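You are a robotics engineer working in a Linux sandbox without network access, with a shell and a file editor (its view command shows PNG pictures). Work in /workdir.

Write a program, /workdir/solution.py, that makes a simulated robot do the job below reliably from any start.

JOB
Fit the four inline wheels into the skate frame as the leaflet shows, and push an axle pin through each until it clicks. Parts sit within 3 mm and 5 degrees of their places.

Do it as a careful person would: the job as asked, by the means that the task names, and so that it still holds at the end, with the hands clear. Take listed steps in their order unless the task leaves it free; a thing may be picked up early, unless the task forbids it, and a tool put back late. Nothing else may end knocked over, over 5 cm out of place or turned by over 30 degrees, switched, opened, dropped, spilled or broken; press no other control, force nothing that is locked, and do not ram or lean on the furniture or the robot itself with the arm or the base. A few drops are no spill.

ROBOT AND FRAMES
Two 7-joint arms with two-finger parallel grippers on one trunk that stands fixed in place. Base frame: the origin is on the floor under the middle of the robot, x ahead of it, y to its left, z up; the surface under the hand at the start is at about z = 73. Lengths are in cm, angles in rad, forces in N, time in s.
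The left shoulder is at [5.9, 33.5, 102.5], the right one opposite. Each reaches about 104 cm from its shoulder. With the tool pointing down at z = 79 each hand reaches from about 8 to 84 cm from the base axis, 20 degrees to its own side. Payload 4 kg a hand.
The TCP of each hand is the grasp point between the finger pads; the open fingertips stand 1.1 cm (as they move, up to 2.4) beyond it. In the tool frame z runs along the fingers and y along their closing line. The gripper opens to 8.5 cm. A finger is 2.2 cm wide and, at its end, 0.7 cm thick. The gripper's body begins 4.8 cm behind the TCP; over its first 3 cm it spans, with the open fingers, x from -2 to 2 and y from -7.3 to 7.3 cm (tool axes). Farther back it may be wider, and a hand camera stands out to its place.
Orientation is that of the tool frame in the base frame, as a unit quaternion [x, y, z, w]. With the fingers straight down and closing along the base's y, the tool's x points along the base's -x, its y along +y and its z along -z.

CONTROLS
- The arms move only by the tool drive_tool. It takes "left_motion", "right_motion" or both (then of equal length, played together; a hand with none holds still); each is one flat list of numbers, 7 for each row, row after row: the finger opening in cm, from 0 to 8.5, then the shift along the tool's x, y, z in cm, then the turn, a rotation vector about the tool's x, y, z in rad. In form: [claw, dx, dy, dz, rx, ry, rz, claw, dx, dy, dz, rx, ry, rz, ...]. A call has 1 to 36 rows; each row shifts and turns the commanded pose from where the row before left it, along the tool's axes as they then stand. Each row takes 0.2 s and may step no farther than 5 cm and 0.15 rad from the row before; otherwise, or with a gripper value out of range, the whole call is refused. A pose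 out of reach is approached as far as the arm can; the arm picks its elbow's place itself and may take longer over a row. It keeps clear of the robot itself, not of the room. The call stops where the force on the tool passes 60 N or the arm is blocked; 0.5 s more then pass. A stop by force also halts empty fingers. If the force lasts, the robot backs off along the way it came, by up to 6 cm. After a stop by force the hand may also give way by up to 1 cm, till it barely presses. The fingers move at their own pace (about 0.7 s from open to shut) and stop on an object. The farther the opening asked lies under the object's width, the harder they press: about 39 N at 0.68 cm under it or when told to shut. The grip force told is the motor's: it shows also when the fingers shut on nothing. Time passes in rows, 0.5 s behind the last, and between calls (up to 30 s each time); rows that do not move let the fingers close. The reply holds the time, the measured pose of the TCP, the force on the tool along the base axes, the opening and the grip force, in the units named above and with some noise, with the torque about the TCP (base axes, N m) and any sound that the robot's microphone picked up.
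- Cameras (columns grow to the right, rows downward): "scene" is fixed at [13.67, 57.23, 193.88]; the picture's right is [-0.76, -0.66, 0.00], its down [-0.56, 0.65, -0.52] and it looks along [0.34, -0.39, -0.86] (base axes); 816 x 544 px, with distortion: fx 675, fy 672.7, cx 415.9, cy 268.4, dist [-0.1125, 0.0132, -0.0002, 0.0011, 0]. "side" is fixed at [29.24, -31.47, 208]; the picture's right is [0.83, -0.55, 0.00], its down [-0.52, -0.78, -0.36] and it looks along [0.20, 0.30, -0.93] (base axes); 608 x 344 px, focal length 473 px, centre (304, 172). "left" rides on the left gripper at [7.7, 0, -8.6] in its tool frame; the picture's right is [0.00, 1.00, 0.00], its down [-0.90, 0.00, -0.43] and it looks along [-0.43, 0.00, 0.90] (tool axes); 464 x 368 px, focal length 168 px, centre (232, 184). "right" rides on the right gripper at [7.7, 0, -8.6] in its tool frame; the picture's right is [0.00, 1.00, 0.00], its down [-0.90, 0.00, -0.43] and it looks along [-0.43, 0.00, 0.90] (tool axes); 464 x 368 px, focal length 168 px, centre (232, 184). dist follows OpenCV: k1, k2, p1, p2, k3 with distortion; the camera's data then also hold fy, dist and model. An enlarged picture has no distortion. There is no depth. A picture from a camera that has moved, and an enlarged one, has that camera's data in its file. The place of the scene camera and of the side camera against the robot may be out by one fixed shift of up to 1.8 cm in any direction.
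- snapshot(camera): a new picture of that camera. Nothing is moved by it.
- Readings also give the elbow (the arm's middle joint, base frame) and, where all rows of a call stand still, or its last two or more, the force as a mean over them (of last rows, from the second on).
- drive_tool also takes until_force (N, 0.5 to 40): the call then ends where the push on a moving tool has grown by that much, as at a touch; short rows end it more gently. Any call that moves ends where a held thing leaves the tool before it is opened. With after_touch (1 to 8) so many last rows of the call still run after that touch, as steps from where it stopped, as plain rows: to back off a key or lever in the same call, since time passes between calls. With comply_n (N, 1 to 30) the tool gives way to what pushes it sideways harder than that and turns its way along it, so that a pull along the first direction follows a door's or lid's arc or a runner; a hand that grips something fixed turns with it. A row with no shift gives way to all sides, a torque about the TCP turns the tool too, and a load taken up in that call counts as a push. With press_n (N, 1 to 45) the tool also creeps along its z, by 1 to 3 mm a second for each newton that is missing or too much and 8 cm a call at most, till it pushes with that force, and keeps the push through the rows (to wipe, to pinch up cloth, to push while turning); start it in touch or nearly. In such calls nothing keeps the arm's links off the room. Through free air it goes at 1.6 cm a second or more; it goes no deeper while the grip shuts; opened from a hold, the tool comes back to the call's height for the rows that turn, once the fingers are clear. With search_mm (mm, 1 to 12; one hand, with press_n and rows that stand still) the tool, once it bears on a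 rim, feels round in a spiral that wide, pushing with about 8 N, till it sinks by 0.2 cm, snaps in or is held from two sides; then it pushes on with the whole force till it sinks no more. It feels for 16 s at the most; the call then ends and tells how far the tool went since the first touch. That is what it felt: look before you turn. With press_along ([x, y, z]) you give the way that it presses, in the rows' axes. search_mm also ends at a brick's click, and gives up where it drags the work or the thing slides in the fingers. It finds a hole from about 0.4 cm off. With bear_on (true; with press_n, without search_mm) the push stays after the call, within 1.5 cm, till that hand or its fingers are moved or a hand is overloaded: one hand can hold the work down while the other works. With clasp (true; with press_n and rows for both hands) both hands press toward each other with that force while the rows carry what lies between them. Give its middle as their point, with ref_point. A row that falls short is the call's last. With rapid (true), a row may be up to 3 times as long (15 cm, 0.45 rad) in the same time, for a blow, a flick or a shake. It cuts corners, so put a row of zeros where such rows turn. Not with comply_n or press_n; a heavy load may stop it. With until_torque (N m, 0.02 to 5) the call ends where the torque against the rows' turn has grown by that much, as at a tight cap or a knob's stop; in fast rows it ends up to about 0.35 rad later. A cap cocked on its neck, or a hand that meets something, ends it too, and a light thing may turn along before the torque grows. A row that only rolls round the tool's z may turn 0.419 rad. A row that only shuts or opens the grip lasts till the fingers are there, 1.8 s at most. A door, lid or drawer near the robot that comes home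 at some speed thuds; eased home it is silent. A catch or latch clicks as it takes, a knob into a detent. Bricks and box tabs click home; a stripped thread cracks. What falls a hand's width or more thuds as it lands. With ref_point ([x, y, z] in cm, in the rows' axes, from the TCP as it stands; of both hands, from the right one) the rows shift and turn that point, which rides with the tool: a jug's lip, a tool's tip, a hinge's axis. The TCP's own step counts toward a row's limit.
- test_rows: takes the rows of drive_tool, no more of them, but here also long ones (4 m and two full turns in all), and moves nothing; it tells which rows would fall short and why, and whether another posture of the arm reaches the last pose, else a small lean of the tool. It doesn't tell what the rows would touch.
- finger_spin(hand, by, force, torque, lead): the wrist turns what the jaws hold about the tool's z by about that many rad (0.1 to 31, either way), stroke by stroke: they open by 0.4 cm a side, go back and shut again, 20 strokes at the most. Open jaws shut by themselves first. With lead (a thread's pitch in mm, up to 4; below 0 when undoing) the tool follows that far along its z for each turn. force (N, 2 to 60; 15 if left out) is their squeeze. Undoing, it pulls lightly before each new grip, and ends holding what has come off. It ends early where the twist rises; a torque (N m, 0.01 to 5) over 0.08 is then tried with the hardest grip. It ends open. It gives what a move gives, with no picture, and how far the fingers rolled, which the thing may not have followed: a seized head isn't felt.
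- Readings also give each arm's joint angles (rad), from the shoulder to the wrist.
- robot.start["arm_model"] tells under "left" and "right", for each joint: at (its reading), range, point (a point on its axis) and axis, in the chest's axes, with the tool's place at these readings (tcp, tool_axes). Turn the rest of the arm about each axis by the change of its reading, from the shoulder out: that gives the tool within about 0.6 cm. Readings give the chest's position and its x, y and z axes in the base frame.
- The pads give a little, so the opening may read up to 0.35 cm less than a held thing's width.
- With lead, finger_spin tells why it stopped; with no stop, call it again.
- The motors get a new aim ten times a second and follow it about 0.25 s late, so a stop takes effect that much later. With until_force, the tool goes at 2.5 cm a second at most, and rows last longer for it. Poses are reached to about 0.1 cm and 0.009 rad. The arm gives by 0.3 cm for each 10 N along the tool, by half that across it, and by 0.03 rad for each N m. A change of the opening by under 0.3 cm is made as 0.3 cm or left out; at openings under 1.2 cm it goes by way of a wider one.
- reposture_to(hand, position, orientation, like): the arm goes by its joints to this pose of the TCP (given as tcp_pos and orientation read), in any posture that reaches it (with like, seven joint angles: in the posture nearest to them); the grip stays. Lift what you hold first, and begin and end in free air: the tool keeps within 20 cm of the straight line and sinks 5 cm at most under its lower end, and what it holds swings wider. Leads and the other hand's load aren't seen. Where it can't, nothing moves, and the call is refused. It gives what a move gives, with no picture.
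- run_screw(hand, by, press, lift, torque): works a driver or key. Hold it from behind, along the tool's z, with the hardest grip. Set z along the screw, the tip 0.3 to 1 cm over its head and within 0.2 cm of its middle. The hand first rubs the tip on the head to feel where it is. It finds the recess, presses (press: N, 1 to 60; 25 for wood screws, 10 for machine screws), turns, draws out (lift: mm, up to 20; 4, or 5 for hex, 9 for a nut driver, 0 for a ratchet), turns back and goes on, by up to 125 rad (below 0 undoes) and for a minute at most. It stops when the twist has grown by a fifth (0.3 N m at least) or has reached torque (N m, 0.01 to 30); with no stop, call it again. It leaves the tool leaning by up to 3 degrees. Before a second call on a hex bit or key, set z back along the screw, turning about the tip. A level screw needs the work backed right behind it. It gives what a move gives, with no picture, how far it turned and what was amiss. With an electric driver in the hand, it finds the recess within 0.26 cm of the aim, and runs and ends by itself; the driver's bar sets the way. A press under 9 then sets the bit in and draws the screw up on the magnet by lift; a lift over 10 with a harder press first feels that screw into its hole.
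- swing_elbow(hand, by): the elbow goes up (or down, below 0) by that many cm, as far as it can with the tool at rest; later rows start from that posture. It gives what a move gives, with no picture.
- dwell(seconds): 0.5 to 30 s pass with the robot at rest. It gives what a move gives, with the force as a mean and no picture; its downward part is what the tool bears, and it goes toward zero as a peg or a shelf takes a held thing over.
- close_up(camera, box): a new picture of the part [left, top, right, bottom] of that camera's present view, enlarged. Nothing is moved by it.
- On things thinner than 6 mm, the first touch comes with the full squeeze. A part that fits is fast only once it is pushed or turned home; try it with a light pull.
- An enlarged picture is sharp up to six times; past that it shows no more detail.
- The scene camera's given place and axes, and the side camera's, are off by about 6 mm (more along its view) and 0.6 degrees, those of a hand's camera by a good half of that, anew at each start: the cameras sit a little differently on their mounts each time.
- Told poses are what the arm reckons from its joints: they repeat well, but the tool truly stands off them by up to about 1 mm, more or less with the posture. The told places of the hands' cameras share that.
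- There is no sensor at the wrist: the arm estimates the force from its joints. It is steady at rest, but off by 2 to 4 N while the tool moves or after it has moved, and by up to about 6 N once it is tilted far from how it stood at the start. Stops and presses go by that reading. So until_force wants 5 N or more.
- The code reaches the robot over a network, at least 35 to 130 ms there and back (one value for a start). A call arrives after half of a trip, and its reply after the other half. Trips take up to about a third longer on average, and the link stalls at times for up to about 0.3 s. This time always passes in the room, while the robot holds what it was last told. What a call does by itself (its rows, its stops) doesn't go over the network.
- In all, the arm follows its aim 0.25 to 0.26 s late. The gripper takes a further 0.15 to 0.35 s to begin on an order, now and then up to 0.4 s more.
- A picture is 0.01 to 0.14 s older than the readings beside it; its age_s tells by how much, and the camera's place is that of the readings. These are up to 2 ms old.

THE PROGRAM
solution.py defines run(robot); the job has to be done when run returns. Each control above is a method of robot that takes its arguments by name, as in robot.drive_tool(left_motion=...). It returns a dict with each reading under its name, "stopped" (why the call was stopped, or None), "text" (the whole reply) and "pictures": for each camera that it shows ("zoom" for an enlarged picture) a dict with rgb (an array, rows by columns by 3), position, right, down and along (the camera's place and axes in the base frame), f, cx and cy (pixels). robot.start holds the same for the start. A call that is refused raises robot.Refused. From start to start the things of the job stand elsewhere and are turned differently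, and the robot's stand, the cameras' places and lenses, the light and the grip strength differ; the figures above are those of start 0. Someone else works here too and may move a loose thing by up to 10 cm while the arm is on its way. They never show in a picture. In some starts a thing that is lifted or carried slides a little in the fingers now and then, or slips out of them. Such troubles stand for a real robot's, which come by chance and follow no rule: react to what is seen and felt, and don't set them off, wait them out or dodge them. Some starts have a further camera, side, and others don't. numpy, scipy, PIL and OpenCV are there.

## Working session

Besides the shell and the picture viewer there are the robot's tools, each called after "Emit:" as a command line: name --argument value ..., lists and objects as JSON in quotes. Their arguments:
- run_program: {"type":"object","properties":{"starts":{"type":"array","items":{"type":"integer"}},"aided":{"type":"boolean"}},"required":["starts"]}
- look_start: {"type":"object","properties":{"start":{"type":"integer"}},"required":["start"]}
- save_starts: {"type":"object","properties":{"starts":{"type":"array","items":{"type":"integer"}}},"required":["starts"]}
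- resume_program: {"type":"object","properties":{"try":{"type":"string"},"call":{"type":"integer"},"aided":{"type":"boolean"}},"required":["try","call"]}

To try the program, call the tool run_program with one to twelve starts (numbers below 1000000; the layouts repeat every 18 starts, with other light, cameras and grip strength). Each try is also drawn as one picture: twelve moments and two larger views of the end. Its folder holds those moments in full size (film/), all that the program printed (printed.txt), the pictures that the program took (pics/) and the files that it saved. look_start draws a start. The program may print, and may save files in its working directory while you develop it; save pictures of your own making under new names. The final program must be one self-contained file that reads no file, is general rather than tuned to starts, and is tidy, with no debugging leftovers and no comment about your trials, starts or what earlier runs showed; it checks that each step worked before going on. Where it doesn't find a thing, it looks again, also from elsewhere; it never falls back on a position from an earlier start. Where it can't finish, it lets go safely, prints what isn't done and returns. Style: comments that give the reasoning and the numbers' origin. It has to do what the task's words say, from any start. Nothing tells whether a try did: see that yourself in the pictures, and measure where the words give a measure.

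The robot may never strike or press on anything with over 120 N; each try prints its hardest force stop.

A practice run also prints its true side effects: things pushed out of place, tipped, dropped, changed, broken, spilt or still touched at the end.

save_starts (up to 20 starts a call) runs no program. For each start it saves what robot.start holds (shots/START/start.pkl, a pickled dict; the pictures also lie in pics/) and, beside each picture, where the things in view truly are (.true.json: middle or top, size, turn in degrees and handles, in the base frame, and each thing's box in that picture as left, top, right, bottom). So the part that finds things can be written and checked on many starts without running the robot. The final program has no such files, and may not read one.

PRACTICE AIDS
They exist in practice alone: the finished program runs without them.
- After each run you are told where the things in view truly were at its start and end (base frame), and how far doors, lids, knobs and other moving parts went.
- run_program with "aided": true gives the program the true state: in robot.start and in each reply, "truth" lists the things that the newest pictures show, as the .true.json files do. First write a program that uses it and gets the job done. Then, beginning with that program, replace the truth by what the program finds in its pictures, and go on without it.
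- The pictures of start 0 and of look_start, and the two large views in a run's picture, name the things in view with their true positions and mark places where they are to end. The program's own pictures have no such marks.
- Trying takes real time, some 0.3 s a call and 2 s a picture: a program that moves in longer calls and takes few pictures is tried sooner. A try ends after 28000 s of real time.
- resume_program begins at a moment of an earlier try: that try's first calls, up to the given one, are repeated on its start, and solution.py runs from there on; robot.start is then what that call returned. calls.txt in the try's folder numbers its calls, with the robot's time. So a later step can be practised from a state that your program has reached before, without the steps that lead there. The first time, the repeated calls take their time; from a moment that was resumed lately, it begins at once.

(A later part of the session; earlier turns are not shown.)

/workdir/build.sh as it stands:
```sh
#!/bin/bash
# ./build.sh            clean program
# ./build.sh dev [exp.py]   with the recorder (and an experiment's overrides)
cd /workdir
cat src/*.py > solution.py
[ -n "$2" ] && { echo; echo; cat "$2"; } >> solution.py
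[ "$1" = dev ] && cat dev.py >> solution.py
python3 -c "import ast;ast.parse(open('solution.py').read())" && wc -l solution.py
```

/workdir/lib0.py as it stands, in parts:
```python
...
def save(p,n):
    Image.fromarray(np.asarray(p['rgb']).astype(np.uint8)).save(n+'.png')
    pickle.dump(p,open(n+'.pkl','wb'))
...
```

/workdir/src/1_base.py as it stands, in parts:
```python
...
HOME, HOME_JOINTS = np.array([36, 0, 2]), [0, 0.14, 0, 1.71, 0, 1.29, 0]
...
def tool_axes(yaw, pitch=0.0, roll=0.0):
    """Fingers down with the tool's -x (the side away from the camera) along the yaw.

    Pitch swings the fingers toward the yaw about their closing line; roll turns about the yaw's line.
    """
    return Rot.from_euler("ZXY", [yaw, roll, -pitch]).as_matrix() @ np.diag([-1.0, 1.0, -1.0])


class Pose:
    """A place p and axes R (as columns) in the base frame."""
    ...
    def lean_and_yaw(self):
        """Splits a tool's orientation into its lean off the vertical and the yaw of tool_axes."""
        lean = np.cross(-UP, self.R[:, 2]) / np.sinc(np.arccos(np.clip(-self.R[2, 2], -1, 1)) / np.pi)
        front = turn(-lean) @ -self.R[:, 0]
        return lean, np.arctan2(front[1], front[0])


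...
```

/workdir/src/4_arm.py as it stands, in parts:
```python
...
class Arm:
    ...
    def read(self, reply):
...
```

```bash
cd /workdir && cat dev.py; cat exp_flat.py; cat exp_drop.py
```

```text
# DEV: record all calls; with RESUME=(folder, call) the first calls are answered from that run's log
import pickle, traceback
class _Rec:
    def __init__(self, robot):
        self._r, self.log, self.old = robot, [], []
        self.start, self.Refused = robot.start, robot.Refused
        if 'RESUME' in globals():
            self.start, old = pickle.load(open(f'/workdir/runs/{RESUME[0]}/log.pkl', 'rb'))
            self.old = old[:RESUME[1]]
    def __getattr__(self, name):
        def call(**kw):
            if len(self.log) < len(self.old):
                n, k, r = self.old[len(self.log)]
                assert n == name, f'diverged at {len(self.log) + 1}: {name} vs {n}'
                self.log.append((n, k, r))
                if isinstance(r, str): raise self.Refused(r)
                return r
            try:
                r = getattr(self._r, name)(**kw)
            except self.Refused as e:
                self.log.append((name, kw, 'REFUSED ' + str(e))); raise
            self.log.append((name, kw, dict(r)))
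            return r
        return call
_run = run
def run(robot):
    rec = _Rec(robot)
    try:
        _run(rec)
    except BaseException:
        print(traceback.format_exc()[-1500:])
    finally:
        pickle.dump((dict(rec.start), rec.log), open('log.pkl', 'wb'))
        print('calls', len(rec.log), 'pictures', sum(n in ('snapshot', 'close_up') for n, _, _ in rec.log))
_take, _seat = Job.take, Job.seat_wheel
_done = set()
def take(self, arm, kind):
    _take(self, arm, kind)
    print("took", kind, arm.name, arm.load.width)
    if kind != "pin" and kind not in _done:
        _done.add(kind)
        arm.load.tool = Pose(arm.load.tool.p, arm.load.tool.R @ turn([0.6, 0, 0]))
        self.lay_on_table(arm)
        raise Trouble("forced lay down")
def seat(self, arm, hole):
    if arm.load.width > 5 and (hole, 1) not in _done:
        _done.add((hole, 1))
        raise OutOfReach("forced holder")
    _seat(self, arm, hole)
Job.take, Job.seat_wheel = take, seat
BUDGET = {"left": 2, "right": 2}
SEED = 2
_drive = Arm.drive
def _dropping(self, poses, claws=None, **options):
    if not hasattr(self, "rng"):
        self.rng = np.random.default_rng(int(abs(self.pose.p).sum() * 100) + SEED); self.budget = BUDGET[self.name]; self.left_rows = None
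    if not self.load:
        self.left_rows = None
    elif self.budget and not options:
        if self.left_rows is None:
            self.left_rows = int(self.rng.integers(1, 26 if self.name == "left" else 38)) if self.rng.random() < 0.75 else 9999
        if self.left_rows < len(poses):
            k = self.left_rows; self.budget -= 1
            load, self.load = self.load, None
            path = (poses + poses[-1:] * 3)[max(0, k - 30):k + 3]
            _drive(self, path, [0] * (len(path) - 3) + [min(OPEN, load.width + 1.2)] * 3)
            _drive(self, [self.aim] * 4, [min(OPEN, load.width + 1.2)] * 4)
            print("dropped at", self.pose.p.round(1))
            self.load = load
            return _drive(self, [self.aim] * 2)
        self.left_rows -= len(poses)
    return _drive(self, poses, claws, **options)
Arm.drive = _dropping
```

```bash
cd /workdir && cat > exp.py <<'EOF'
def run(robot):
    from PIL import Image
    s = robot.start
    print({k: v for k, v in s.items() if k not in ("pictures", "text", "arm_model")})
    print(s.get("text", "")[:600])
    for cam in ("left", "scene"):
        Image.fromarray(robot.snapshot(camera=cam)["pictures"][cam]["rgb"]).save(f"probe_{cam}.png")
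    pose = Pose(s["left_tcp_pos"], Rot.from_quat(s["left_orientation"]).as_matrix())
    print("lean", pose.lean_and_yaw(), pose.R.round(2))
    if "arm_model" in s:
        print(s["arm_model"]["left"]["range"])
    def state(tag, r):
        print(tag, r["left_tcp_pos"], r["left_orientation"], r["left_joint angles"], r["left_elbow"], r["stopped"])
    up = pose.R.T @ np.array([0, 0, 1.5])
    state("up", robot.drive_tool(left_motion=[0, *map(float, up), 0, 0, 0] * 8 + [0] * 14))
    r = robot.dwell(seconds=0.5)
    pose = Pose(r["left_tcp_pos"], Rot.from_quat(r["left_orientation"]).as_matrix())
    home = np.array([5.9, 33.5, 102.5]) + HOME
    for name, kw in (("home", dict(position=home.tolist(), orientation=[0, 1, 0, 0], like=HOME_JOINTS)),
                     ("homepi", dict(position=home.tolist(), orientation=Rot.from_matrix(tool_axes(np.pi)).as_quat().tolist(), like=HOME_JOINTS))):
        try:
            state(name, robot.reposture_to(hand="left", **kw))
        except robot.Refused as e:
            print(name, "refused", e)
EOF
./build.sh x exp.py
```

```text
1602 solution.py
```

Emit:
resume_program --try "039_start315" --call 127 --aided true

```text
start 315: the program ran to its end; ended at 175 s after 6 calls; force stops 0; side effects: sk wheel1 is still touched; picture: runs/040_start315/film.png
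truly, at the start (base frame, cm): skate frame middle [61.5, 9.7, 77.4], turned 87.0 degrees; orange inline wheel middle [60.5, 42.3, 77.4], turned -97.0 degrees; teal inline wheel middle [51.0, 43.4, 77.4], turned -97.0 degrees; teal inline wheel middle [59.3, 32.0, 77.4], turned -97.0 degrees; orange inline wheel middle [49.8, 33.1, 77.4], turned -97.0 degrees; axle pin middle [59.4, -10.7, 75.3], turned -94.0 degrees; axle pin middle [59.0, -15.5, 75.3], turned -94.0 degrees; axle pin middle [58.7, -20.3, 75.3], turned -94.0 degrees; axle pin middle [58.3, -25.1, 75.3], turned -94.0 degrees; skate wheel board middle [55.2, 37.7, 74.1], turned -97.0 degrees; axle pin board middle [57.7, -17.8, 74.2], turned -94.0 degrees
truly, at the end (base frame, cm): skate frame middle [57.0, 9.6, 77.4], turned 61.0 degrees; orange inline wheel middle [51.6, -0.2, 80.6], turned -119.0 degrees; teal inline wheel middle [42.1, 33.5, 103.9], turned -114.0 degrees; teal inline wheel middle [60.2, 31.8, 77.2], turned -97.0 degrees; orange inline wheel middle [62.5, 19.4, 80.6], turned -119.0 degrees; axle pin middle [59.4, -10.7, 75.3], turned -94.0 degrees; axle pin middle [59.0, -15.5, 75.3], turned -94.0 degrees; axle pin middle [58.7, -20.3, 75.3], turned -94.0 degrees; axle pin middle [58.3, -25.1, 75.3], turned -94.0 degrees; skate wheel board middle [55.1, 37.7, 74.1], turned -97.0 degrees
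4], 'yaw': -129.0, 'tilt': 67, 'foot_top_z': [80.3, 89.7]}, {'name': 'teal inline wheel', 'centre': [60.2, 31.8, 77.2], 'size': [7.0, 7.0, 2.4], 'yaw': -97.0, 'tilt': 60, 'foot_top_z': [73.5, 80.8]}, {'name': 'orange inline wheel', 'centre': [62.5, 19.4, 80.6], 'size': [7.0, 7.0, 2.4], 'yaw': -119.0, 'tilt': 90, 'foot_top_z': [77.1, 84.1]}, {'name': 'axle pin', 'centre': [59.4, -10.7, 75.3], 'size': [1.6, 1.6, 4.7], 'yaw': -94.0, 'tilt': 90, 'foot_top_z': [74.5, 76.1]}, {'name': 'axle pin', 'centre': [59.0, -15.5, 75.3], 'size': [1.6, 1.6, 4.7], 'yaw': -94.0, 'tilt': 90, 'foot_top_z': [74.5, 76.1]}, {'name': 'axle pin', 'centre': [58.7, -20.3, 75.3], 'size': [1.6, 1.6, 4.7], 'yaw': -94.0, 'tilt': 90, 'foot_top_z': [74.5, 76.1]}, {'name': 'axle pin', 'centre': [58.3, -25.1, 75.3], 'size': [1.6, 1.6, 4.7], 'yaw': -94.0, 'tilt': 90, 'foot_top_z': [74.5, 76.1]}, {'name': 'skate wheel board', 'centre': [55.1, 37.7, 74.1], 'size': [20.0, 18.0, 2.2], 'yaw': -97.0, 'tilt': 0, 'foot_top_z': [73.0, 75.2]}, {'name': 'axle pin board', 'centre': [57.7, -17.8, 74.2], 'size': [20.0, 10.0, 2.4], 'yaw': -94.0, 'tilt': 0, 'foot_top_z': [73.0, 75.4]}, {'name': 'skate leaflet', 'centre': [91.9, 8.0, 86.3], 'size': [42.0, 19.3, 26.5], 'yaw': -104.0, 'tilt': 0, 'foot_top_z': [73.0, 99.5]}]}
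t: 164.8
left_tcp_pos: [57.42, 13.5, 85.25]
left_orientation: [0.889, -0.222, 0.387, 0.107]
left_contact_force: [-2.0, 0.1, -0.5]
left_wrist_torque: [-0.15, -0.15, 0.1]
left_opening: 6.96
left_grasp_force: 34.9
left_joint angles: [0.293, 0.623, 0.052, 2.258, 0.393, -0.59, -0.197]
left_elbow: [29.69, 26.39, 136.6]
right_tcp_pos: [34.92, -49.97, 102.06]
right_orientation: [0.557, 0.83, 0.001, 0.0]
right_contact_force: [-0.8, 1.4, 2.1]
right_wrist_torque: [-0.21, -0.2, 0.16]
right_opening: 8.52
right_grasp_force: 0.2
right_joint angles: [-0.646, 0.105, -0.122, 1.836, 0.012, 1.203, 2.482]
right_el
lean (array([-0.40644152, -0.71907261,  0.        ]), np.float64(2.652164707948371)) [[ 0.6  -0.48  0.64]
 [-0.31 -0.88 -0.36]
 [ 0.73  0.02 -0.68]]
[[-3.05433, 3.05433], [-2.19911, 2.19911], [-3.05433, 3.05433], [0.03491, 2.53073], [-3.05433, 3.05433], [-2.04204, 2.04204], [-3.05433, 3.05433]]
up [57.45, 13.53, 97.35] [0.888, -0.222, 0.388, 0.107] [0.007, 0.328, -0.305, 2.138, 0.667, -0.148, -0.466] [19.4, 33.5, 142.41] None
home refused it found no way there; nothing moved
homepi [41.9, 33.5, 104.46] [1.0, -0.002, 0.001, 0.0] [-0.012, 0.134, 0.007, 1.719, 0.0, 1.286, 0.023] [11.7, 33.58, 144.2] None
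```

```bash
cd /workdir && head -c 1500 runs/040_start315/printed.txt; echo; ls runs/040_start315 runs/040_start315/pics; ls runs/039_start315/pics | tail -30
```

```text
{'stopped': "stopped in row 12 (left hand): the force on the tool changed by as much as was asked; the commanded pose now lies on the row's line, as far along as the tool got", 't': 164.8, 'left_tcp_pos': [57.42, 13.5, 85.25], 'left_orientation': [0.889, -0.222, 0.387, 0.107], 'left_contact_force': [-2.0, 0.1, -0.5], 'left_wrist_torque': [-0.15, -0.15, 0.1], 'left_opening': 6.96, 'left_grasp_force': 34.9, 'left_joint angles': [0.293, 0.623, 0.052, 2.258, 0.393, -0.59, -0.197], 'left_elbow': [29.69, 26.39, 136.6], 'right_tcp_pos': [34.92, -49.97, 102.06], 'right_orientation': [0.557, 0.83, 0.001, 0.0], 'right_contact_force': [-0.8, 1.4, 2.1], 'right_wrist_torque': [-0.21, -0.2, 0.16], 'right_opening': 8.52, 'right_grasp_force': 0.2, 'right_joint angles': [-0.646, 0.105, -0.122, 1.836, 0.012, 1.203, 2.482], 'right_elbow': [9.12, -36.0, 144.3], "left joints allow a turn about the tool's z of": [4.887, -5.585], 'chest position': [0.0, 0.01, 102.46], 'chest axes': [[1.0, 0.0, 0.0], [0.0, 1.0, 0.0], [0.0, 0.0, 1.0]], 'stopped in row 12 (left hand)': "the force on the tool changed by as much as was asked; the commanded pose now lies on the row's line, as far along as the tool got", 'truth': [{'name': 'skate frame', 'centre': [57.0, 9.6, 77.4], 'size': [27.6, 9.0, 8.8], 'yaw': 61.0, 'tilt': 0, 'foot_top_z': [73.0, 81.7]}, {'name': 'orange inline wheel', 'centre': [51.6, -0.2, 80.6], 'size': [7.0, 7.0, 2.4], 'yaw': -119.0, 'tilt': 90, 'foot_top_z': [76.9, 84.3]}, {'name': 'teal inline
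runs/040_start315:
calls.txt
film
film.png
pics
printed.txt
probe_left.png
probe_scene.png
solution.py

runs/040_start315/pics:
152_left.json
152_left.png
153_scene.json
153_scene.png
080_zoom.json
080_zoom.png
090_zoom.json
090_zoom.png
091_zoom.json
091_zoom.png
101_zoom.json
101_zoom.png
102_zoom.json
102_zoom.png
107_zoom.json
107_zoom.png
109_zoom.json
109_zoom.png
119_zoom.json
119_zoom.png
120_left.json
120_left.png
123_zoom.json
123_zoom.png
127_zoom.json
127_zoom.png
131_zoom.json
131_zoom.png
134_zoom.json
134_zoom.png
142_zoom.json
142_zoom.png
143_zoom.json
143_zoom.png
```

```bash
cd /workdir && python3 - <<'EOF'
from PIL import Image
import re
fs=['runs/039_start315/pics/%s.png'%n for n in ('123_zoom','127_zoom','131_zoom','134_zoom','142_zoom','143_zoom')]+['runs/040_start315/probe_left.png','runs/040_start315/probe_scene.png']
W,H=464,368
m=Image.new('RGB',(W*4,H*2))
for i,f in enumerate(fs):
    im=Image.open(f).convert('RGB')
    if 'scene' in f: im=im.crop((250,100,650,417))
    m.paste(im.resize((W,H)),(i%4*W,i//4*H))
m.save('/tmp/m315.png')
t=open('runs/040_start315/printed.txt').read()
for x in re.findall(r"\{'name': 'teal[^}]*\}",t): print(x)
EOF
```

```text
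{'name': 'teal inline wheel', 'centre': [57.9, 13.2, 85.0], 'size': [7.0, 7.0, 2.4], 'yaw': -129.0, 'tilt': 67, 'foot_top_z': [80.3, 89.7]}
{'name': 'teal inline wheel', 'centre': [60.2, 31.8, 77.2], 'size': [7.0, 7.0, 2.4], 'yaw': -97.0, 'tilt': 60, 'foot_top_z': [73.5, 80.8]}
```

View /tmp/m315.png

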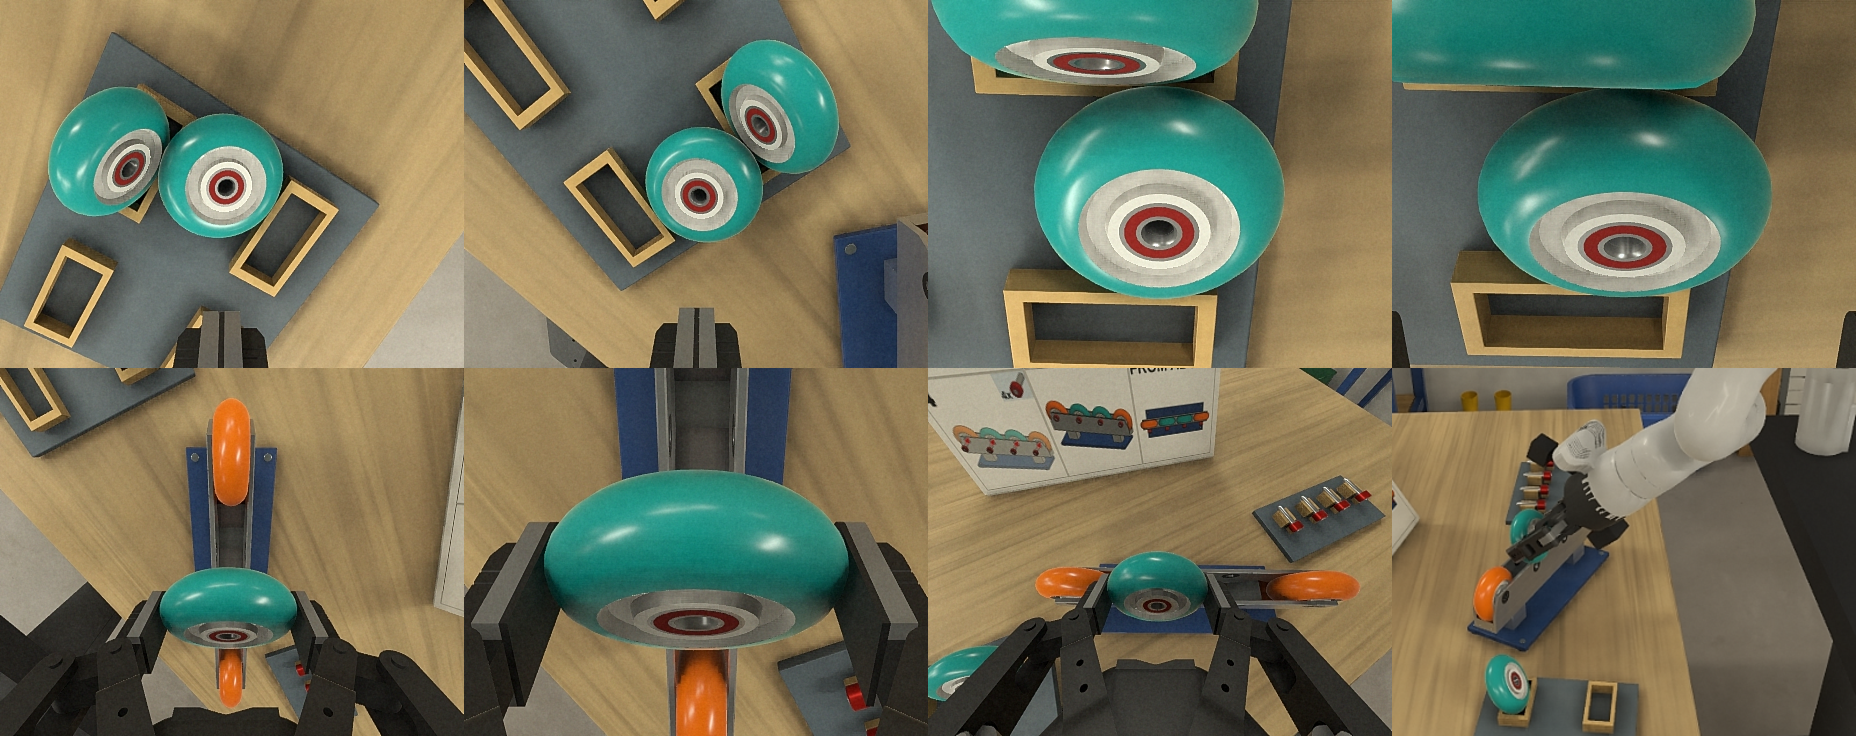

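```bash
cd /workdir && cat src/2_vision.py src/3_finders.py
```

```text
# ---------------------------------------------------------------- pictures

# Where a hand camera nominally sits, in tool axes; its own axes are right, down and along.
MOUNT = Pose([7.69, 0.0, -8.6], np.array([[0, 1, 0], [-0.9028, 0, -0.4301], [-0.4301, 0, 0.9028]]).T)
HAND_PICTURE, HAND_FOCUS = np.array([464, 368]), 168.0
# Ranges of hue in degrees and of saturation, once the table's wood is balanced to WOOD. Wood and
# orange share a hue and differ by saturation (about 0.4 against 0.8).
COLOURS = {"blue": (212, 245, 0.2, 1), "teal": (150, 200, 0.35, 1), "orange": (12, 34, 0.64, 1),
           "red": (-20, 12, 0.45, 1), "wood": (22, 48, 0.2, 0.64)}
WOOD = np.array([175.0, 147.0, 108.0])


def sample(image, uv):
    """Reads an image at pixel places (any shape, ending in 2); pixel centres lie at halves."""
    values = cv2.remap(image, np.float32(uv - 0.5).reshape(-1, uv.shape[-2], 2), None,
                       cv2.INTER_LINEAR, borderMode=cv2.BORDER_REPLICATE)
    return values.reshape(uv.shape[:-1] + image.shape[2:])


class View:
    """A picture, free of distortion, with the camera that took it and the solids known to be in its way."""

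    def __init__(self, picture, pose=None, gains=1.0, blinds=()):
        rgb = np.float32(picture["rgb"] * gains)
        self.f, self.centre = picture["f"], np.array([picture["cx"], picture["cy"]])
        if "dist" in picture:
            lens, square = (np.array([[self.f, 0, picture["cx"]], [0, fy, picture["cy"]], [0, 0, 1]])
                            for fy in (picture["fy"], self.f))
            rgb = cv2.undistort(rgb, lens, np.array(picture["dist"]), None, square)
        self.rgb = cv2.GaussianBlur(rgb, (0, 0), 0.6)
        self.size = np.array(rgb.shape[1::-1])
        self.pose = pose or Pose(picture["position"], np.array([picture[k] for k in ("right", "down", "along")]).T)
        self.blinds, self.masks = list(blinds), {}

    def project(self, points):
        d = self.pose.local(points)
        return self.centre + self.f * d[..., :2] / np.maximum(d[..., 2:], 1.0)

    def on_level(self, uv, z):
        rays = np.c_[(uv - self.centre) / self.f, np.ones(len(uv))] @ self.pose.R.T
        return self.pose.p + rays * ((z - self.pose.p[2]) / np.minimum(rays[:, 2:], -0.05))

    def inside(self, uv):
        return ((uv > 3) & (uv < self.size - 3)).all(-1)

    def mask(self, colour):
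        if colour not in self.masks:
            low, high, least, most = COLOURS[colour]
            hue, saturation, value = cv2.split(cv2.cvtColor(self.rgb, cv2.COLOR_RGB2HSV))
            self.masks[colour] = np.float32(((hue - low) % 360 < high - low) & (value > 25)
                                            & (saturation > least) & (saturation <= most))
        return self.masks[colour]

    def shadow(self, solids):
        """The pixels that convex solids cover, with a margin of 3 pixels."""
        covered = np.zeros(self.size[::-1], np.float32)
        for points in solids:
            cv2.fillConvexPoly(covered, cv2.convexHull(np.int32(self.project(points))), 1)
        return cv2.dilate(covered, np.ones((7, 7)))

    def sees(self, points, past=()):
        """Which points are neither behind the hand nor behind the given solids."""
        return sample(self.shadow([*self.blinds, *past]), self.project(points)) < 0.5

    def share(self, colour, points, past=()):
        """The share of those points that can be seen at which the picture has that colour."""
        uv = self.project(points)
        values = sample(self.mask(colour), uv)[self.inside(uv) & self.sees(points, past)]
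        return values.sum() / max(len(values), 1)

    def patches(self, colour, z, leaflet):
        """Patches of a colour, laid onto the level z, as (points, area in cm2), the largest first.

        The leaflet's print and the pads' reflections show the same colours and are left out.
        """
        mask = self.mask(colour) * (1 - self.shadow([*self.blinds, leaflet.world(SHEET)]))
        bridge = 1 + int(0.3 * self.f / (self.pose.p[2] - z))        # a highlight splits a patch by 0.3 cm
        labels = cv2.connectedComponents(cv2.dilate(np.uint8(mask), np.ones((bridge, bridge))))[1] * (mask > 0)
        found = []
        for k, area in enumerate(ndimage.find_objects(labels), 1):
            uv = np.argwhere(labels[area] == k)[:, ::-1] + [area[1].start + 0.5, area[0].start + 0.5]
            points = self.on_level(uv, z)
            depth = self.pose.local(points)[:, 2]
            if len(uv) > 5 and np.hypot(*points.mean(0)[:2]) < 100:       # farther off is the room, not the work
                found.append((points, (depth ** 3).sum() / self.f ** 2 / (self.pose.p[2] - z)))
        return sorted(found, key=lambda patch: -patch[1])


def white_balance(picture):
    """Gains that take the table's wood, the bulk of what lies ahead of the hands, to a standard colour."""
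    view = View(picture)
    uv = view.project(box(np.arange(48, 78), np.arange(-40, 41), [TABLE]))
    wood = sample(view.rgb, uv)[view.inside(uv) & (sample(view.mask("wood"), uv) > 0.9)]
    return WOOD / np.median(wood, axis=0) if len(wood) > 100 else 1.0


def outline(uv, count):
    """Evenly spaced spots on the convex hull of uv: a function that picks them, and outward normals."""
    first = cv2.convexHull(np.float32(uv), returnPoints=False)[:, 0]
    second = np.roll(first, -1)
    side = uv[second] - uv[first]
    length = np.linalg.norm(side, axis=1) + 1e-9
    spots = (np.arange(count) + 0.5) / count * length.sum()
    k = np.searchsorted(np.cumsum(length), spots)
    share = ((np.cumsum(length)[k] - spots) / length[k])[:, None]
    return (lambda p: p[first[k]] * share + p[second[k]] * (1 - share)), side[k, ::-1] * [1, -1] / length[k, None]


def find_edges(view, uv, normals, colour, reach, fringe):
    """How far along each normal the best edge lies, and whether there is one.

    A colour's edge must have that colour `fringe` pixels inside and not outside (a glossy rim looks
    grey); a "dark" edge brightens outward; any other name takes any edge.
    """
    t = np.arange(-reach - fringe, reach + fringe + 0.1, 0.5)
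    line = uv[:, None] + t[:, None] * normals[:, None]
    aside = normals[:, None, ::-1] * [1, -1]
    profile = sum(sample(view.rgb, line + k * aside) for k in (-1, 0, 1)) / 3
    slope = 2 * ndimage.gaussian_filter1d(profile, 1.2, axis=1, order=1, mode="nearest")
    strength = np.maximum(slope.mean(2), 0) if colour == "dark" else np.sqrt((slope ** 2).mean(2))
    score = strength * np.exp(-0.5 * (t / (reach + 1)) ** 2)
    if colour in COLOURS:
        within = sample(view.mask(colour), line)
        if colour == "blue":        # glare and screws rob the foot of its colour; there the wood outside it will do
            within -= sample(view.mask("wood"), line)
        score *= np.roll(within, 2 * fringe, 1) - np.roll(within, -2 * fringe, 1) > 0.5
    score *= (strength >= np.roll(strength, 1, 1)) & (strength > np.roll(strength, -1, 1)) & (abs(t) <= reach)
    k = np.clip(score.argmax(1), 1, len(t) - 2)
    a, b, c = (strength[np.arange(len(k)), k + j] for j in (-1, 0, 1))
    # A slope under 2.5 grey levels a pixel is grain.
    return t[k] + 0.25 * (a - c) / np.minimum(a - 2 * b + c, -1e-9), score.max(1) > 2.5


def fit(views, solids, start, spread, capture):
    """Moves convex solids until their outlines lie on the pictures' edges.

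    solids(view, x) lists, for the parameters x, each solid's points, its colour, the number of spots
    to use and a test for spots that can be seen (None for all). `spread` is the doubt about `start`.
    Edges are sought within `capture` cm at first and ever closer. Returns x and, for each solid, how
    many spots found their edge and how many could be seen.
    """
    start, spread = np.array(start, float), np.array(spread, float)
    x = start.copy()
    for reach_cm in [*np.geomspace(capture, 0.06, 7), 0.06]:
        slopes, errors, widths, counts = [], [], [], []
        for view in views:
            variants = [solids(view, x + nudge) for nudge in [0 * x, *np.diag(spread * 1e-3)]]
            for (points, colour, count, shown), *nudged in zip(*variants):
                pick, normals = outline(view.project(points), count)
                uv = view.project(pick(points))
                use = view.inside(uv) & (shown(pick(points)) if shown else True)
                scale = view.f / distance(points.mean(0), view.pose.p)
                reach = np.ceil(max(2.5, reach_cm * scale))
                offset, found = find_edges(view, uv, normals, colour, reach, max(3, round(0.12 * scale)))
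                found &= use
                slopes.append(np.array([((view.project(pick(other[0])) - uv) * normals).sum(1)[found]
                                        for other in nudged]).T * 1e3)
                errors.append(offset[found])
                widths.append(np.full(found.sum(), reach / 3))
                counts.append([(abs(offset[found]) < max(1.5, 0.06 * scale)).sum(), use.sum()])
        slope, error, width = map(np.concatenate, (slopes, errors, widths))
        step = np.zeros(len(x))
        for _ in range(8):      # least squares, reweighted so that stray edges count for little
            weighted = slope.T * 2 / (width ** 2 + (error - slope @ step) ** 2)
            step = np.linalg.solve(weighted @ slope + np.eye(len(x)), weighted @ error + (start - x) / spread)
        x += step * spread
    return x, np.array(counts)


def support(counts, least=40):
    """The share of an outline that found its edge; fewer than `least` spots prove little."""
    hits, seen = counts.sum(0)
    return hits / max(seen, least)


# ---------------------------------------------------------------- finding things

def calibrate(pictures, opening):
    """A hand camera's true place in tool axes, from the outlines of the hand's own pads, and its support.

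    The told place is off by some 3 mm, more than a pin's tip forgives.
    """
    def mount(x):
        return Pose(MOUNT.world(x[:3]), MOUNT.R @ turn(x[3:]))

    def solids(view, x):
        def against_room(points):       # elsewhere a pad lies against the finger's own links
            across, _, along = mount(x).world(MOUNT.local(points)).T
            return (along > fingertip(opening) - 1) | ((across < -1) & (along > fingertip(opening) - 3.5))
        return [(MOUNT.world(mount(x).local(pad(opening, side))), "dark", 120, against_room) for side in (-1, 1)]

    x, counts = fit([View(p, MOUNT) for p in pictures], solids, np.zeros(6), [0.3] * 3 + [0.006] * 3, 0.8)
    return mount(x), min(support(counts[k::2]) for k in (0, 1))


def find_leaflet(views):
    """The pose that best has paper just inside the sheet's rim and table just outside it, and its score."""
    across, up = np.linspace(-20, 20, 15), np.linspace(1, 29, 15)
    inner = np.r_[box([0], across, [1]), box([0], (-20, 20), up)]
    outer = np.r_[box([-1.3], across, [-0.7]), box([0], (-23, 23), up / 2)]     # higher up there is floor behind it
    papers = []
    for view in views:      # paper is bright and a quarter bluer than wood; what is hidden counts for nothing
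        red, green, blue = cv2.split(view.rgb / WOOD)
        paper = np.float32(((blue > 1.25 * red) & (green > 0.7)) - 0.5) * (1 - view.shadow(view.blinds))
        papers.append(cv2.GaussianBlur(np.pad(paper[1:-1, 1:-1], 1), (0, 0), 1.5))

    def best(xs, ys, yaws):
        feet, axes = box(xs, ys, [TABLE]), [part_axes(yaw, -SHEET_LEAN) for yaw in yaws]
        scores = np.array([sum(sign * sample(paper, view.project(feet[:, None] + rim @ R.T)).mean(1)
                               for view, paper in zip(views, papers) for sign, rim in ((1, inner), (-1, outer)))
                           for R in axes])
        i, j = np.unravel_index(scores.argmax(), scores.shape)
        return Pose(feet[j], axes[i]), scores.max()

    rough, _ = best(np.arange(65, 110, 1.0), np.arange(-36, 37, 2.0), np.arange(-0.66, 0.67, 0.06))
    fine = np.linspace(-1, 1, 9)
    return best(rough.p[0] + 1.5 * fine, rough.p[1] + 3 * fine, rough.yaw + 0.08 * fine)


def fit_frame(view, guess, capture, open_holes=()):
    """Fits the blue foot and, in a slanting view, the rings on the near wall. Returns (pose, support).

    The foot's long sides would also fit a frame that has slid lengthwise, so its ends are judged apart,
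    or the rings where the ends are hidden. Wood where the foot or the channel should be rules a fit out.
    """
    _, aside, above = guess.local(view.pose.p)
    holes = open_holes if abs(aside) - WALL > 0.3 * above else ()
    tyres = cv2.dilate(view.mask("orange") + view.mask("teal"), np.ones((5, 5)))      # a fallen wheel may hide an edge

    def solids(view, x):
        frame = Pose(x[:3], part_axes(x[3]))

        def shown(points, at_ends):
            return (view.sees(points, [frame.world(CHANNEL)]) & (sample(tyres, view.project(points)) < 0.5)
                    & ((abs(frame.local(points)[:, 0]) > 11.99) == at_ends))
        return ([(frame.world(PLATE), "blue", 240, lambda points: shown(points, False))]
                + [(frame.world(end), "blue", 150, lambda points: shown(points, True)) for end in PLATE_ENDS]
                + [(frame.world(RING + [hole, np.sign(aside) * WALL, 0]), "dark", 32, view.sees) for hole in holes])

    x, counts = fit([view], solids, [*guess.p[:2], HOLE_Z, guess.yaw], [1, 1, 0.05, 0.1], capture)
    frame = Pose(x[:3], part_axes(x[3]))
    lengthwise = counts[1:3] if counts[1:3, 1].sum() >= 10 else counts[1:]
    along = np.arange(-11.7, 12, 0.6)
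    foot = view.share("wood", frame.world(box(along, np.arange(-4.2, 4.3, 0.4), PLATE[-1:, 2])), [frame.world(CHANNEL)])
    mouth = view.share("wood", frame.world(box(along, (-0.8, 0, 0.8), [WALL_TOP])))
    return frame, min(support(counts[:1], 15), support(lengthwise, 5)) * (foot < 0.1 and mouth < 0.6)


def find_frame(view, leaflet):
    """The frame, up to a half turn, or None.

    A blue patch may be only a strip of the foot, so each of its corners is tried as the foot's corner.
    """
    fits = []
    for points, area in view.patches("blue", TABLE + 0.8, leaflet)[:3]:
        middle, (length, width), angle = cv2.minAreaRect(np.float32(points[:, :2]))
        yaw = np.radians(angle) + (width > length) * np.pi / 2
        spare = (np.ptp(PLATE, axis=0)[:2] - sorted((length, width), reverse=True)) / 2
        if area > 15 and spare.min() > -2:
            patch = Pose([*middle, HOLE_Z], part_axes(yaw))
            fits += [fit_frame(view, Pose(patch.world(corner), patch.R), 1.2)
                     for corner in box(*((-s, s) if s > 0.7 else (0,) for s in spare), [0])]
    frame, share = max(fits, key=lambda found: found[1], default=(None, 0))
    return frame if share > 0.62 else None


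def label_contrast(view, frame):
    """How much more fine print the +y wall shows at its middle, where the size label is, than beside it."""
    along, z = np.meshgrid(np.arange(-3.4, 3.41, 0.05), np.arange(-0.3, 0.31, 0.05) - 2.8)
    wall = frame.world(np.stack([along, np.full_like(z, WALL), z], -1))
    grey = np.log(sample(view.rgb, view.project(wall)).mean(2) + 5)
    fine = ndimage.gaussian_filter(grey, 1) - ndimage.gaussian_filter(grey, (1, 6))
    return fine[abs(along) < 1.2].std() / (fine[abs(along) > 1.6].std() + 0.002)


def fit_part(views, base, guess, looks, spread, capture):
    """Fits a round part whose pose is given in the axes of `base`. Returns (pose, counts).

    looks(view, pose) lists its solids as fit wants them; `spread` is the doubt about its x, y, z, yaw and rise.
    """
    def pose(x):
        return Pose(x[:3], guess.R @ part_axes(*x[3:]))

    x, counts = fit(views, lambda view, x: looks(view, base.carry(pose(x))), [*guess.p, 0, 0], spread, capture)
    return pose(x), counts


def near_seal(view, wheel, size=1.0):
    """The seal that faces the camera."""
    return wheel.world(SEAL * [np.sign(wheel.local(view.pose.p)[0]), size, size])


def fit_wheel(views, colour, base, guess, spread, capture, frame=None):
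    """The tyre's outline gives the wheel's place; seen face on, only its seal tells how it leans."""
    def looks(view, wheel):
        def shown(points):
            return view.sees(points) & (~hidden(view.pose.p, points, frame, WALLS) if frame else True)

        facing = abs(unit(wheel.local(view.pose.p))[0]) > 0.4
        return [(wheel.world(WHEEL), colour, 160, shown),
                (near_seal(view, wheel), "red", 40, lambda points: shown(points) & facing)]

    wheel, counts = fit_part(views, base, guess, looks, spread, capture)
    return wheel, support(counts[::2])


def pin_about(head, yaw, rise):
    """The pose of a pin from the middle of its head."""
    return Pose(head + 0.6 * part_axes(yaw, rise)[:, 0], part_axes(yaw, rise))


def fit_pin(views, guess, spread, capture):
    """The head is fitted first and alone gives the support, since highlights on the shaft pass for its edges."""
    def head(view, pin):
        return [(pin.world(HEAD), "red", 90, None)]

    def head_and_shaft(view, pin):
        return head(view, pin) + [(pin.world(SHAFT), "any", 60, lambda points: view.sees(points, [pin.world(HEAD)]))]

    rough, _ = fit_part(views, BASE, guess, head, spread, capture)
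    pin, counts = fit_part(views, BASE, rough, head_and_shaft, spread, 0.15)
    return pin, support(counts[::2])


def fit_held_pin(view, tool, guess):
    """A pin in tool axes, and its support. The pads keep it in their middle plane, but it may slide and swing there.

    The pads mirror the head's sides and the wall mirrors the shaft, so the head's ends tell how far
    it has slid, and the tip how far it has swung.
    """
    def head(view, pin):
        return [(pin.world(HEAD), "red", 90, lambda points: abs(pin.local(points)[:, 1]) < 0.74)]

    def head_and_tip(view, pin):
        return head(view, pin) + [(pin.world(SHAFT), "any", 200, lambda points: pin.local(points)[:, 0] > 2.9)]

    slid, _ = fit_part([view], tool, guess, head, [0.003, 0.003, 0.5, 0.002, 0.002], 0.8)
    fits = [fit_part([view], tool, slid.carry(pin_about(np.array([-0.6, 0, 0]), 0, swing)), head_and_tip,
                     [0.15, 0.003, 0.3, 0.002, 0.03], 0.3) for swing in (0, -0.09, 0.09)]
    # A swing is rare, so each degree of it has to be worth 0.6 more of the tip's 40 spots.
    pin, counts = max(fits, key=lambda found: found[1][1, 0] - 35 * distance(found[0].R[:, 0], guess.R[:, 0]))
    return pin, support(counts[:1], 30)


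def fit_ring(view, frame, guess, pin, spread, capture):
    """The middle of a hole's black ring, seen past the pin before it, and its support."""
    def solids(view, x):
        return [(frame.world(RING + x), "dark", 60,
                 lambda points: view.sees(points, [pin.world(HEAD), pin.world(SHAFT)]))]

    x, counts = fit([view], solids, frame.local(guess), spread, capture)
    return frame.world(x), support(counts, 25)


class Blob:
    """The convex outline of a patch in its picture, and the point of its level that lies behind its middle."""

    def __init__(self, view, points):
        self.view, self.hull = view, cv2.convexHull(np.float32(view.project(points)))
        moments = cv2.moments(self.hull)
        self.area = moments["m00"] + 1e-9
        self.middle = view.on_level(np.array([[moments["m10"], moments["m01"]]]) / self.area, points[0, 2])[0]

    def overlap(self, solid):
        shape = cv2.convexHull(np.float32(self.view.project(solid)))
        common = cv2.intersectConvexConvex(self.hull, shape)[0]
        return common / (self.area + cv2.contourArea(shape) - common)


def find_blobs(view, kind, z, leaflet):
    """Patches that could be a pin's head (2 cm2) or a wheel of that colour (14 to 38 cm2), if partly hidden."""
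    colour, least, most = ("red", 0.6, 6) if kind == "pin" else (kind, 5, 90)
    return [Blob(view, points) for points, area in view.patches(colour, z, leaflet) if least < area < most]


def find_wheels(view, colour, leaflet):
    """The wheels of a colour that stand in their holders."""
    wheels = []
    for blob in find_blobs(view, colour, WHEEL_Z, leaflet):
        guess = max((Pose(blob.middle, part_axes(yaw)) for yaw in np.arange(0, np.pi, 0.1)),
                    key=lambda wheel: blob.overlap(wheel.world(WHEEL)))
        wheel, share = fit_wheel([view], colour, BASE, guess, [1, 1, 0.05, 0.1, 0.01], 0.8)
        if share > 0.4:     # the holder hides up to a third of the outline
            wheels.append(wheel)
    return wheels


def shaft_yaw(views, head, rise):
    """The way in which a shaft leaves a head: bare steel has more blue in it than board or wood beside it."""
    yaws = np.arange(0, 2 * np.pi, 0.04)
    strip = box(np.arange(1.6, 3.5, 0.1), np.arange(-0.7, 0.71, 0.1), [0])
    strips = np.array([head + strip @ part_axes(yaw, rise).T for yaw in yaws])
    blue = sum(sample(view.rgb[..., 2].copy(), view.project(strips)) for view in views).reshape(len(yaws), -1, 15)
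    ridge = blue[..., 4:11].mean(2) - np.maximum(blue[..., :3].mean(2), blue[..., -3:].mean(2))
    return yaws[ndimage.gaussian_filter1d(np.percentile(ridge, 30, axis=1), 1.5, mode="wrap").argmax()]


def find_pins(view, leaflet):
    """The pins that lie on their rests."""
    fits = [fit_pin([view], pin_about(blob.middle, shaft_yaw([view], blob.middle, 0), 0),
                    [0.5, 0.5, 0.05, 0.05, 0.01], 0.4) for blob in find_blobs(view, "pin", PIN_Z, leaflet)]
    return [pin for pin, share in fits if share > 0.5]


def match_blobs(views, kind, place, leaflet):
    """The patches, one of each view, that show the same thing near a place, and where their rays meet."""
    def meeting(blobs):
        across = [np.eye(3) - np.outer(ray, ray) for ray in (unit(blob.middle - blob.view.pose.p) for blob in blobs)]
        point = np.linalg.solve(sum(across), sum(a @ blob.middle for a, blob in zip(across, blobs)))
        miss = sum(np.linalg.norm(a @ (point - blob.middle)) for a, blob in zip(across, blobs))
        return 4 * miss + distance(point, place) + 10 * max(0, TABLE - point[2]), blobs, point

    pairs = itertools.product(*(find_blobs(view, kind, place[2], leaflet) for view in views))
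    return min(map(meeting, pairs), key=lambda match: match[0], default=(0, None, None))[1:]


def locate_wheel(blobs, middle, colour, frame):
    """A wheel's pose, however it lies, and its support. One in a slot shows too little to guess from its outline."""
    def likeness(wheel):
        return sum(blob.overlap(wheel.world(WHEEL)) + 0.2 * blob.view.share("red", near_seal(blob.view, wheel, 0.8))
                   for blob in blobs)

    guesses = [Pose(middle, part_axes(yaw, rise)) for rise in np.arange(0, 1.6, 0.26)
               for yaw in np.arange(0, 2 * np.pi, 0.26 / np.cos(rise))]
    guesses = sorted(guesses, key=likeness)[-3:] + [slot(frame, hole) for hole in SLOTS
                                                    if distance(slot(frame, hole).p, middle) < 5]
    views = [blob.view for blob in blobs]
    return max((fit_wheel(views, colour, BASE, guess, [1, 1, 1, 0.2, 0.2], 1.0, frame) for guess in guesses),
               key=lambda found: found[1])


def locate_pin(blobs, middle):
    """A pin's pose and its support. On a flat surface its shaft dips by 0.14 rad; on an edge, by more or less."""
    views = [blob.view for blob in blobs]
    return max((fit_pin(views, pin_about(middle, shaft_yaw(views, middle, rise), rise),
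                        [0.5, 0.5, 0.5, 0.1, 0.15], 0.4) for rise in (-0.5, -0.14, 0.3)), key=lambda found: found[1])
```

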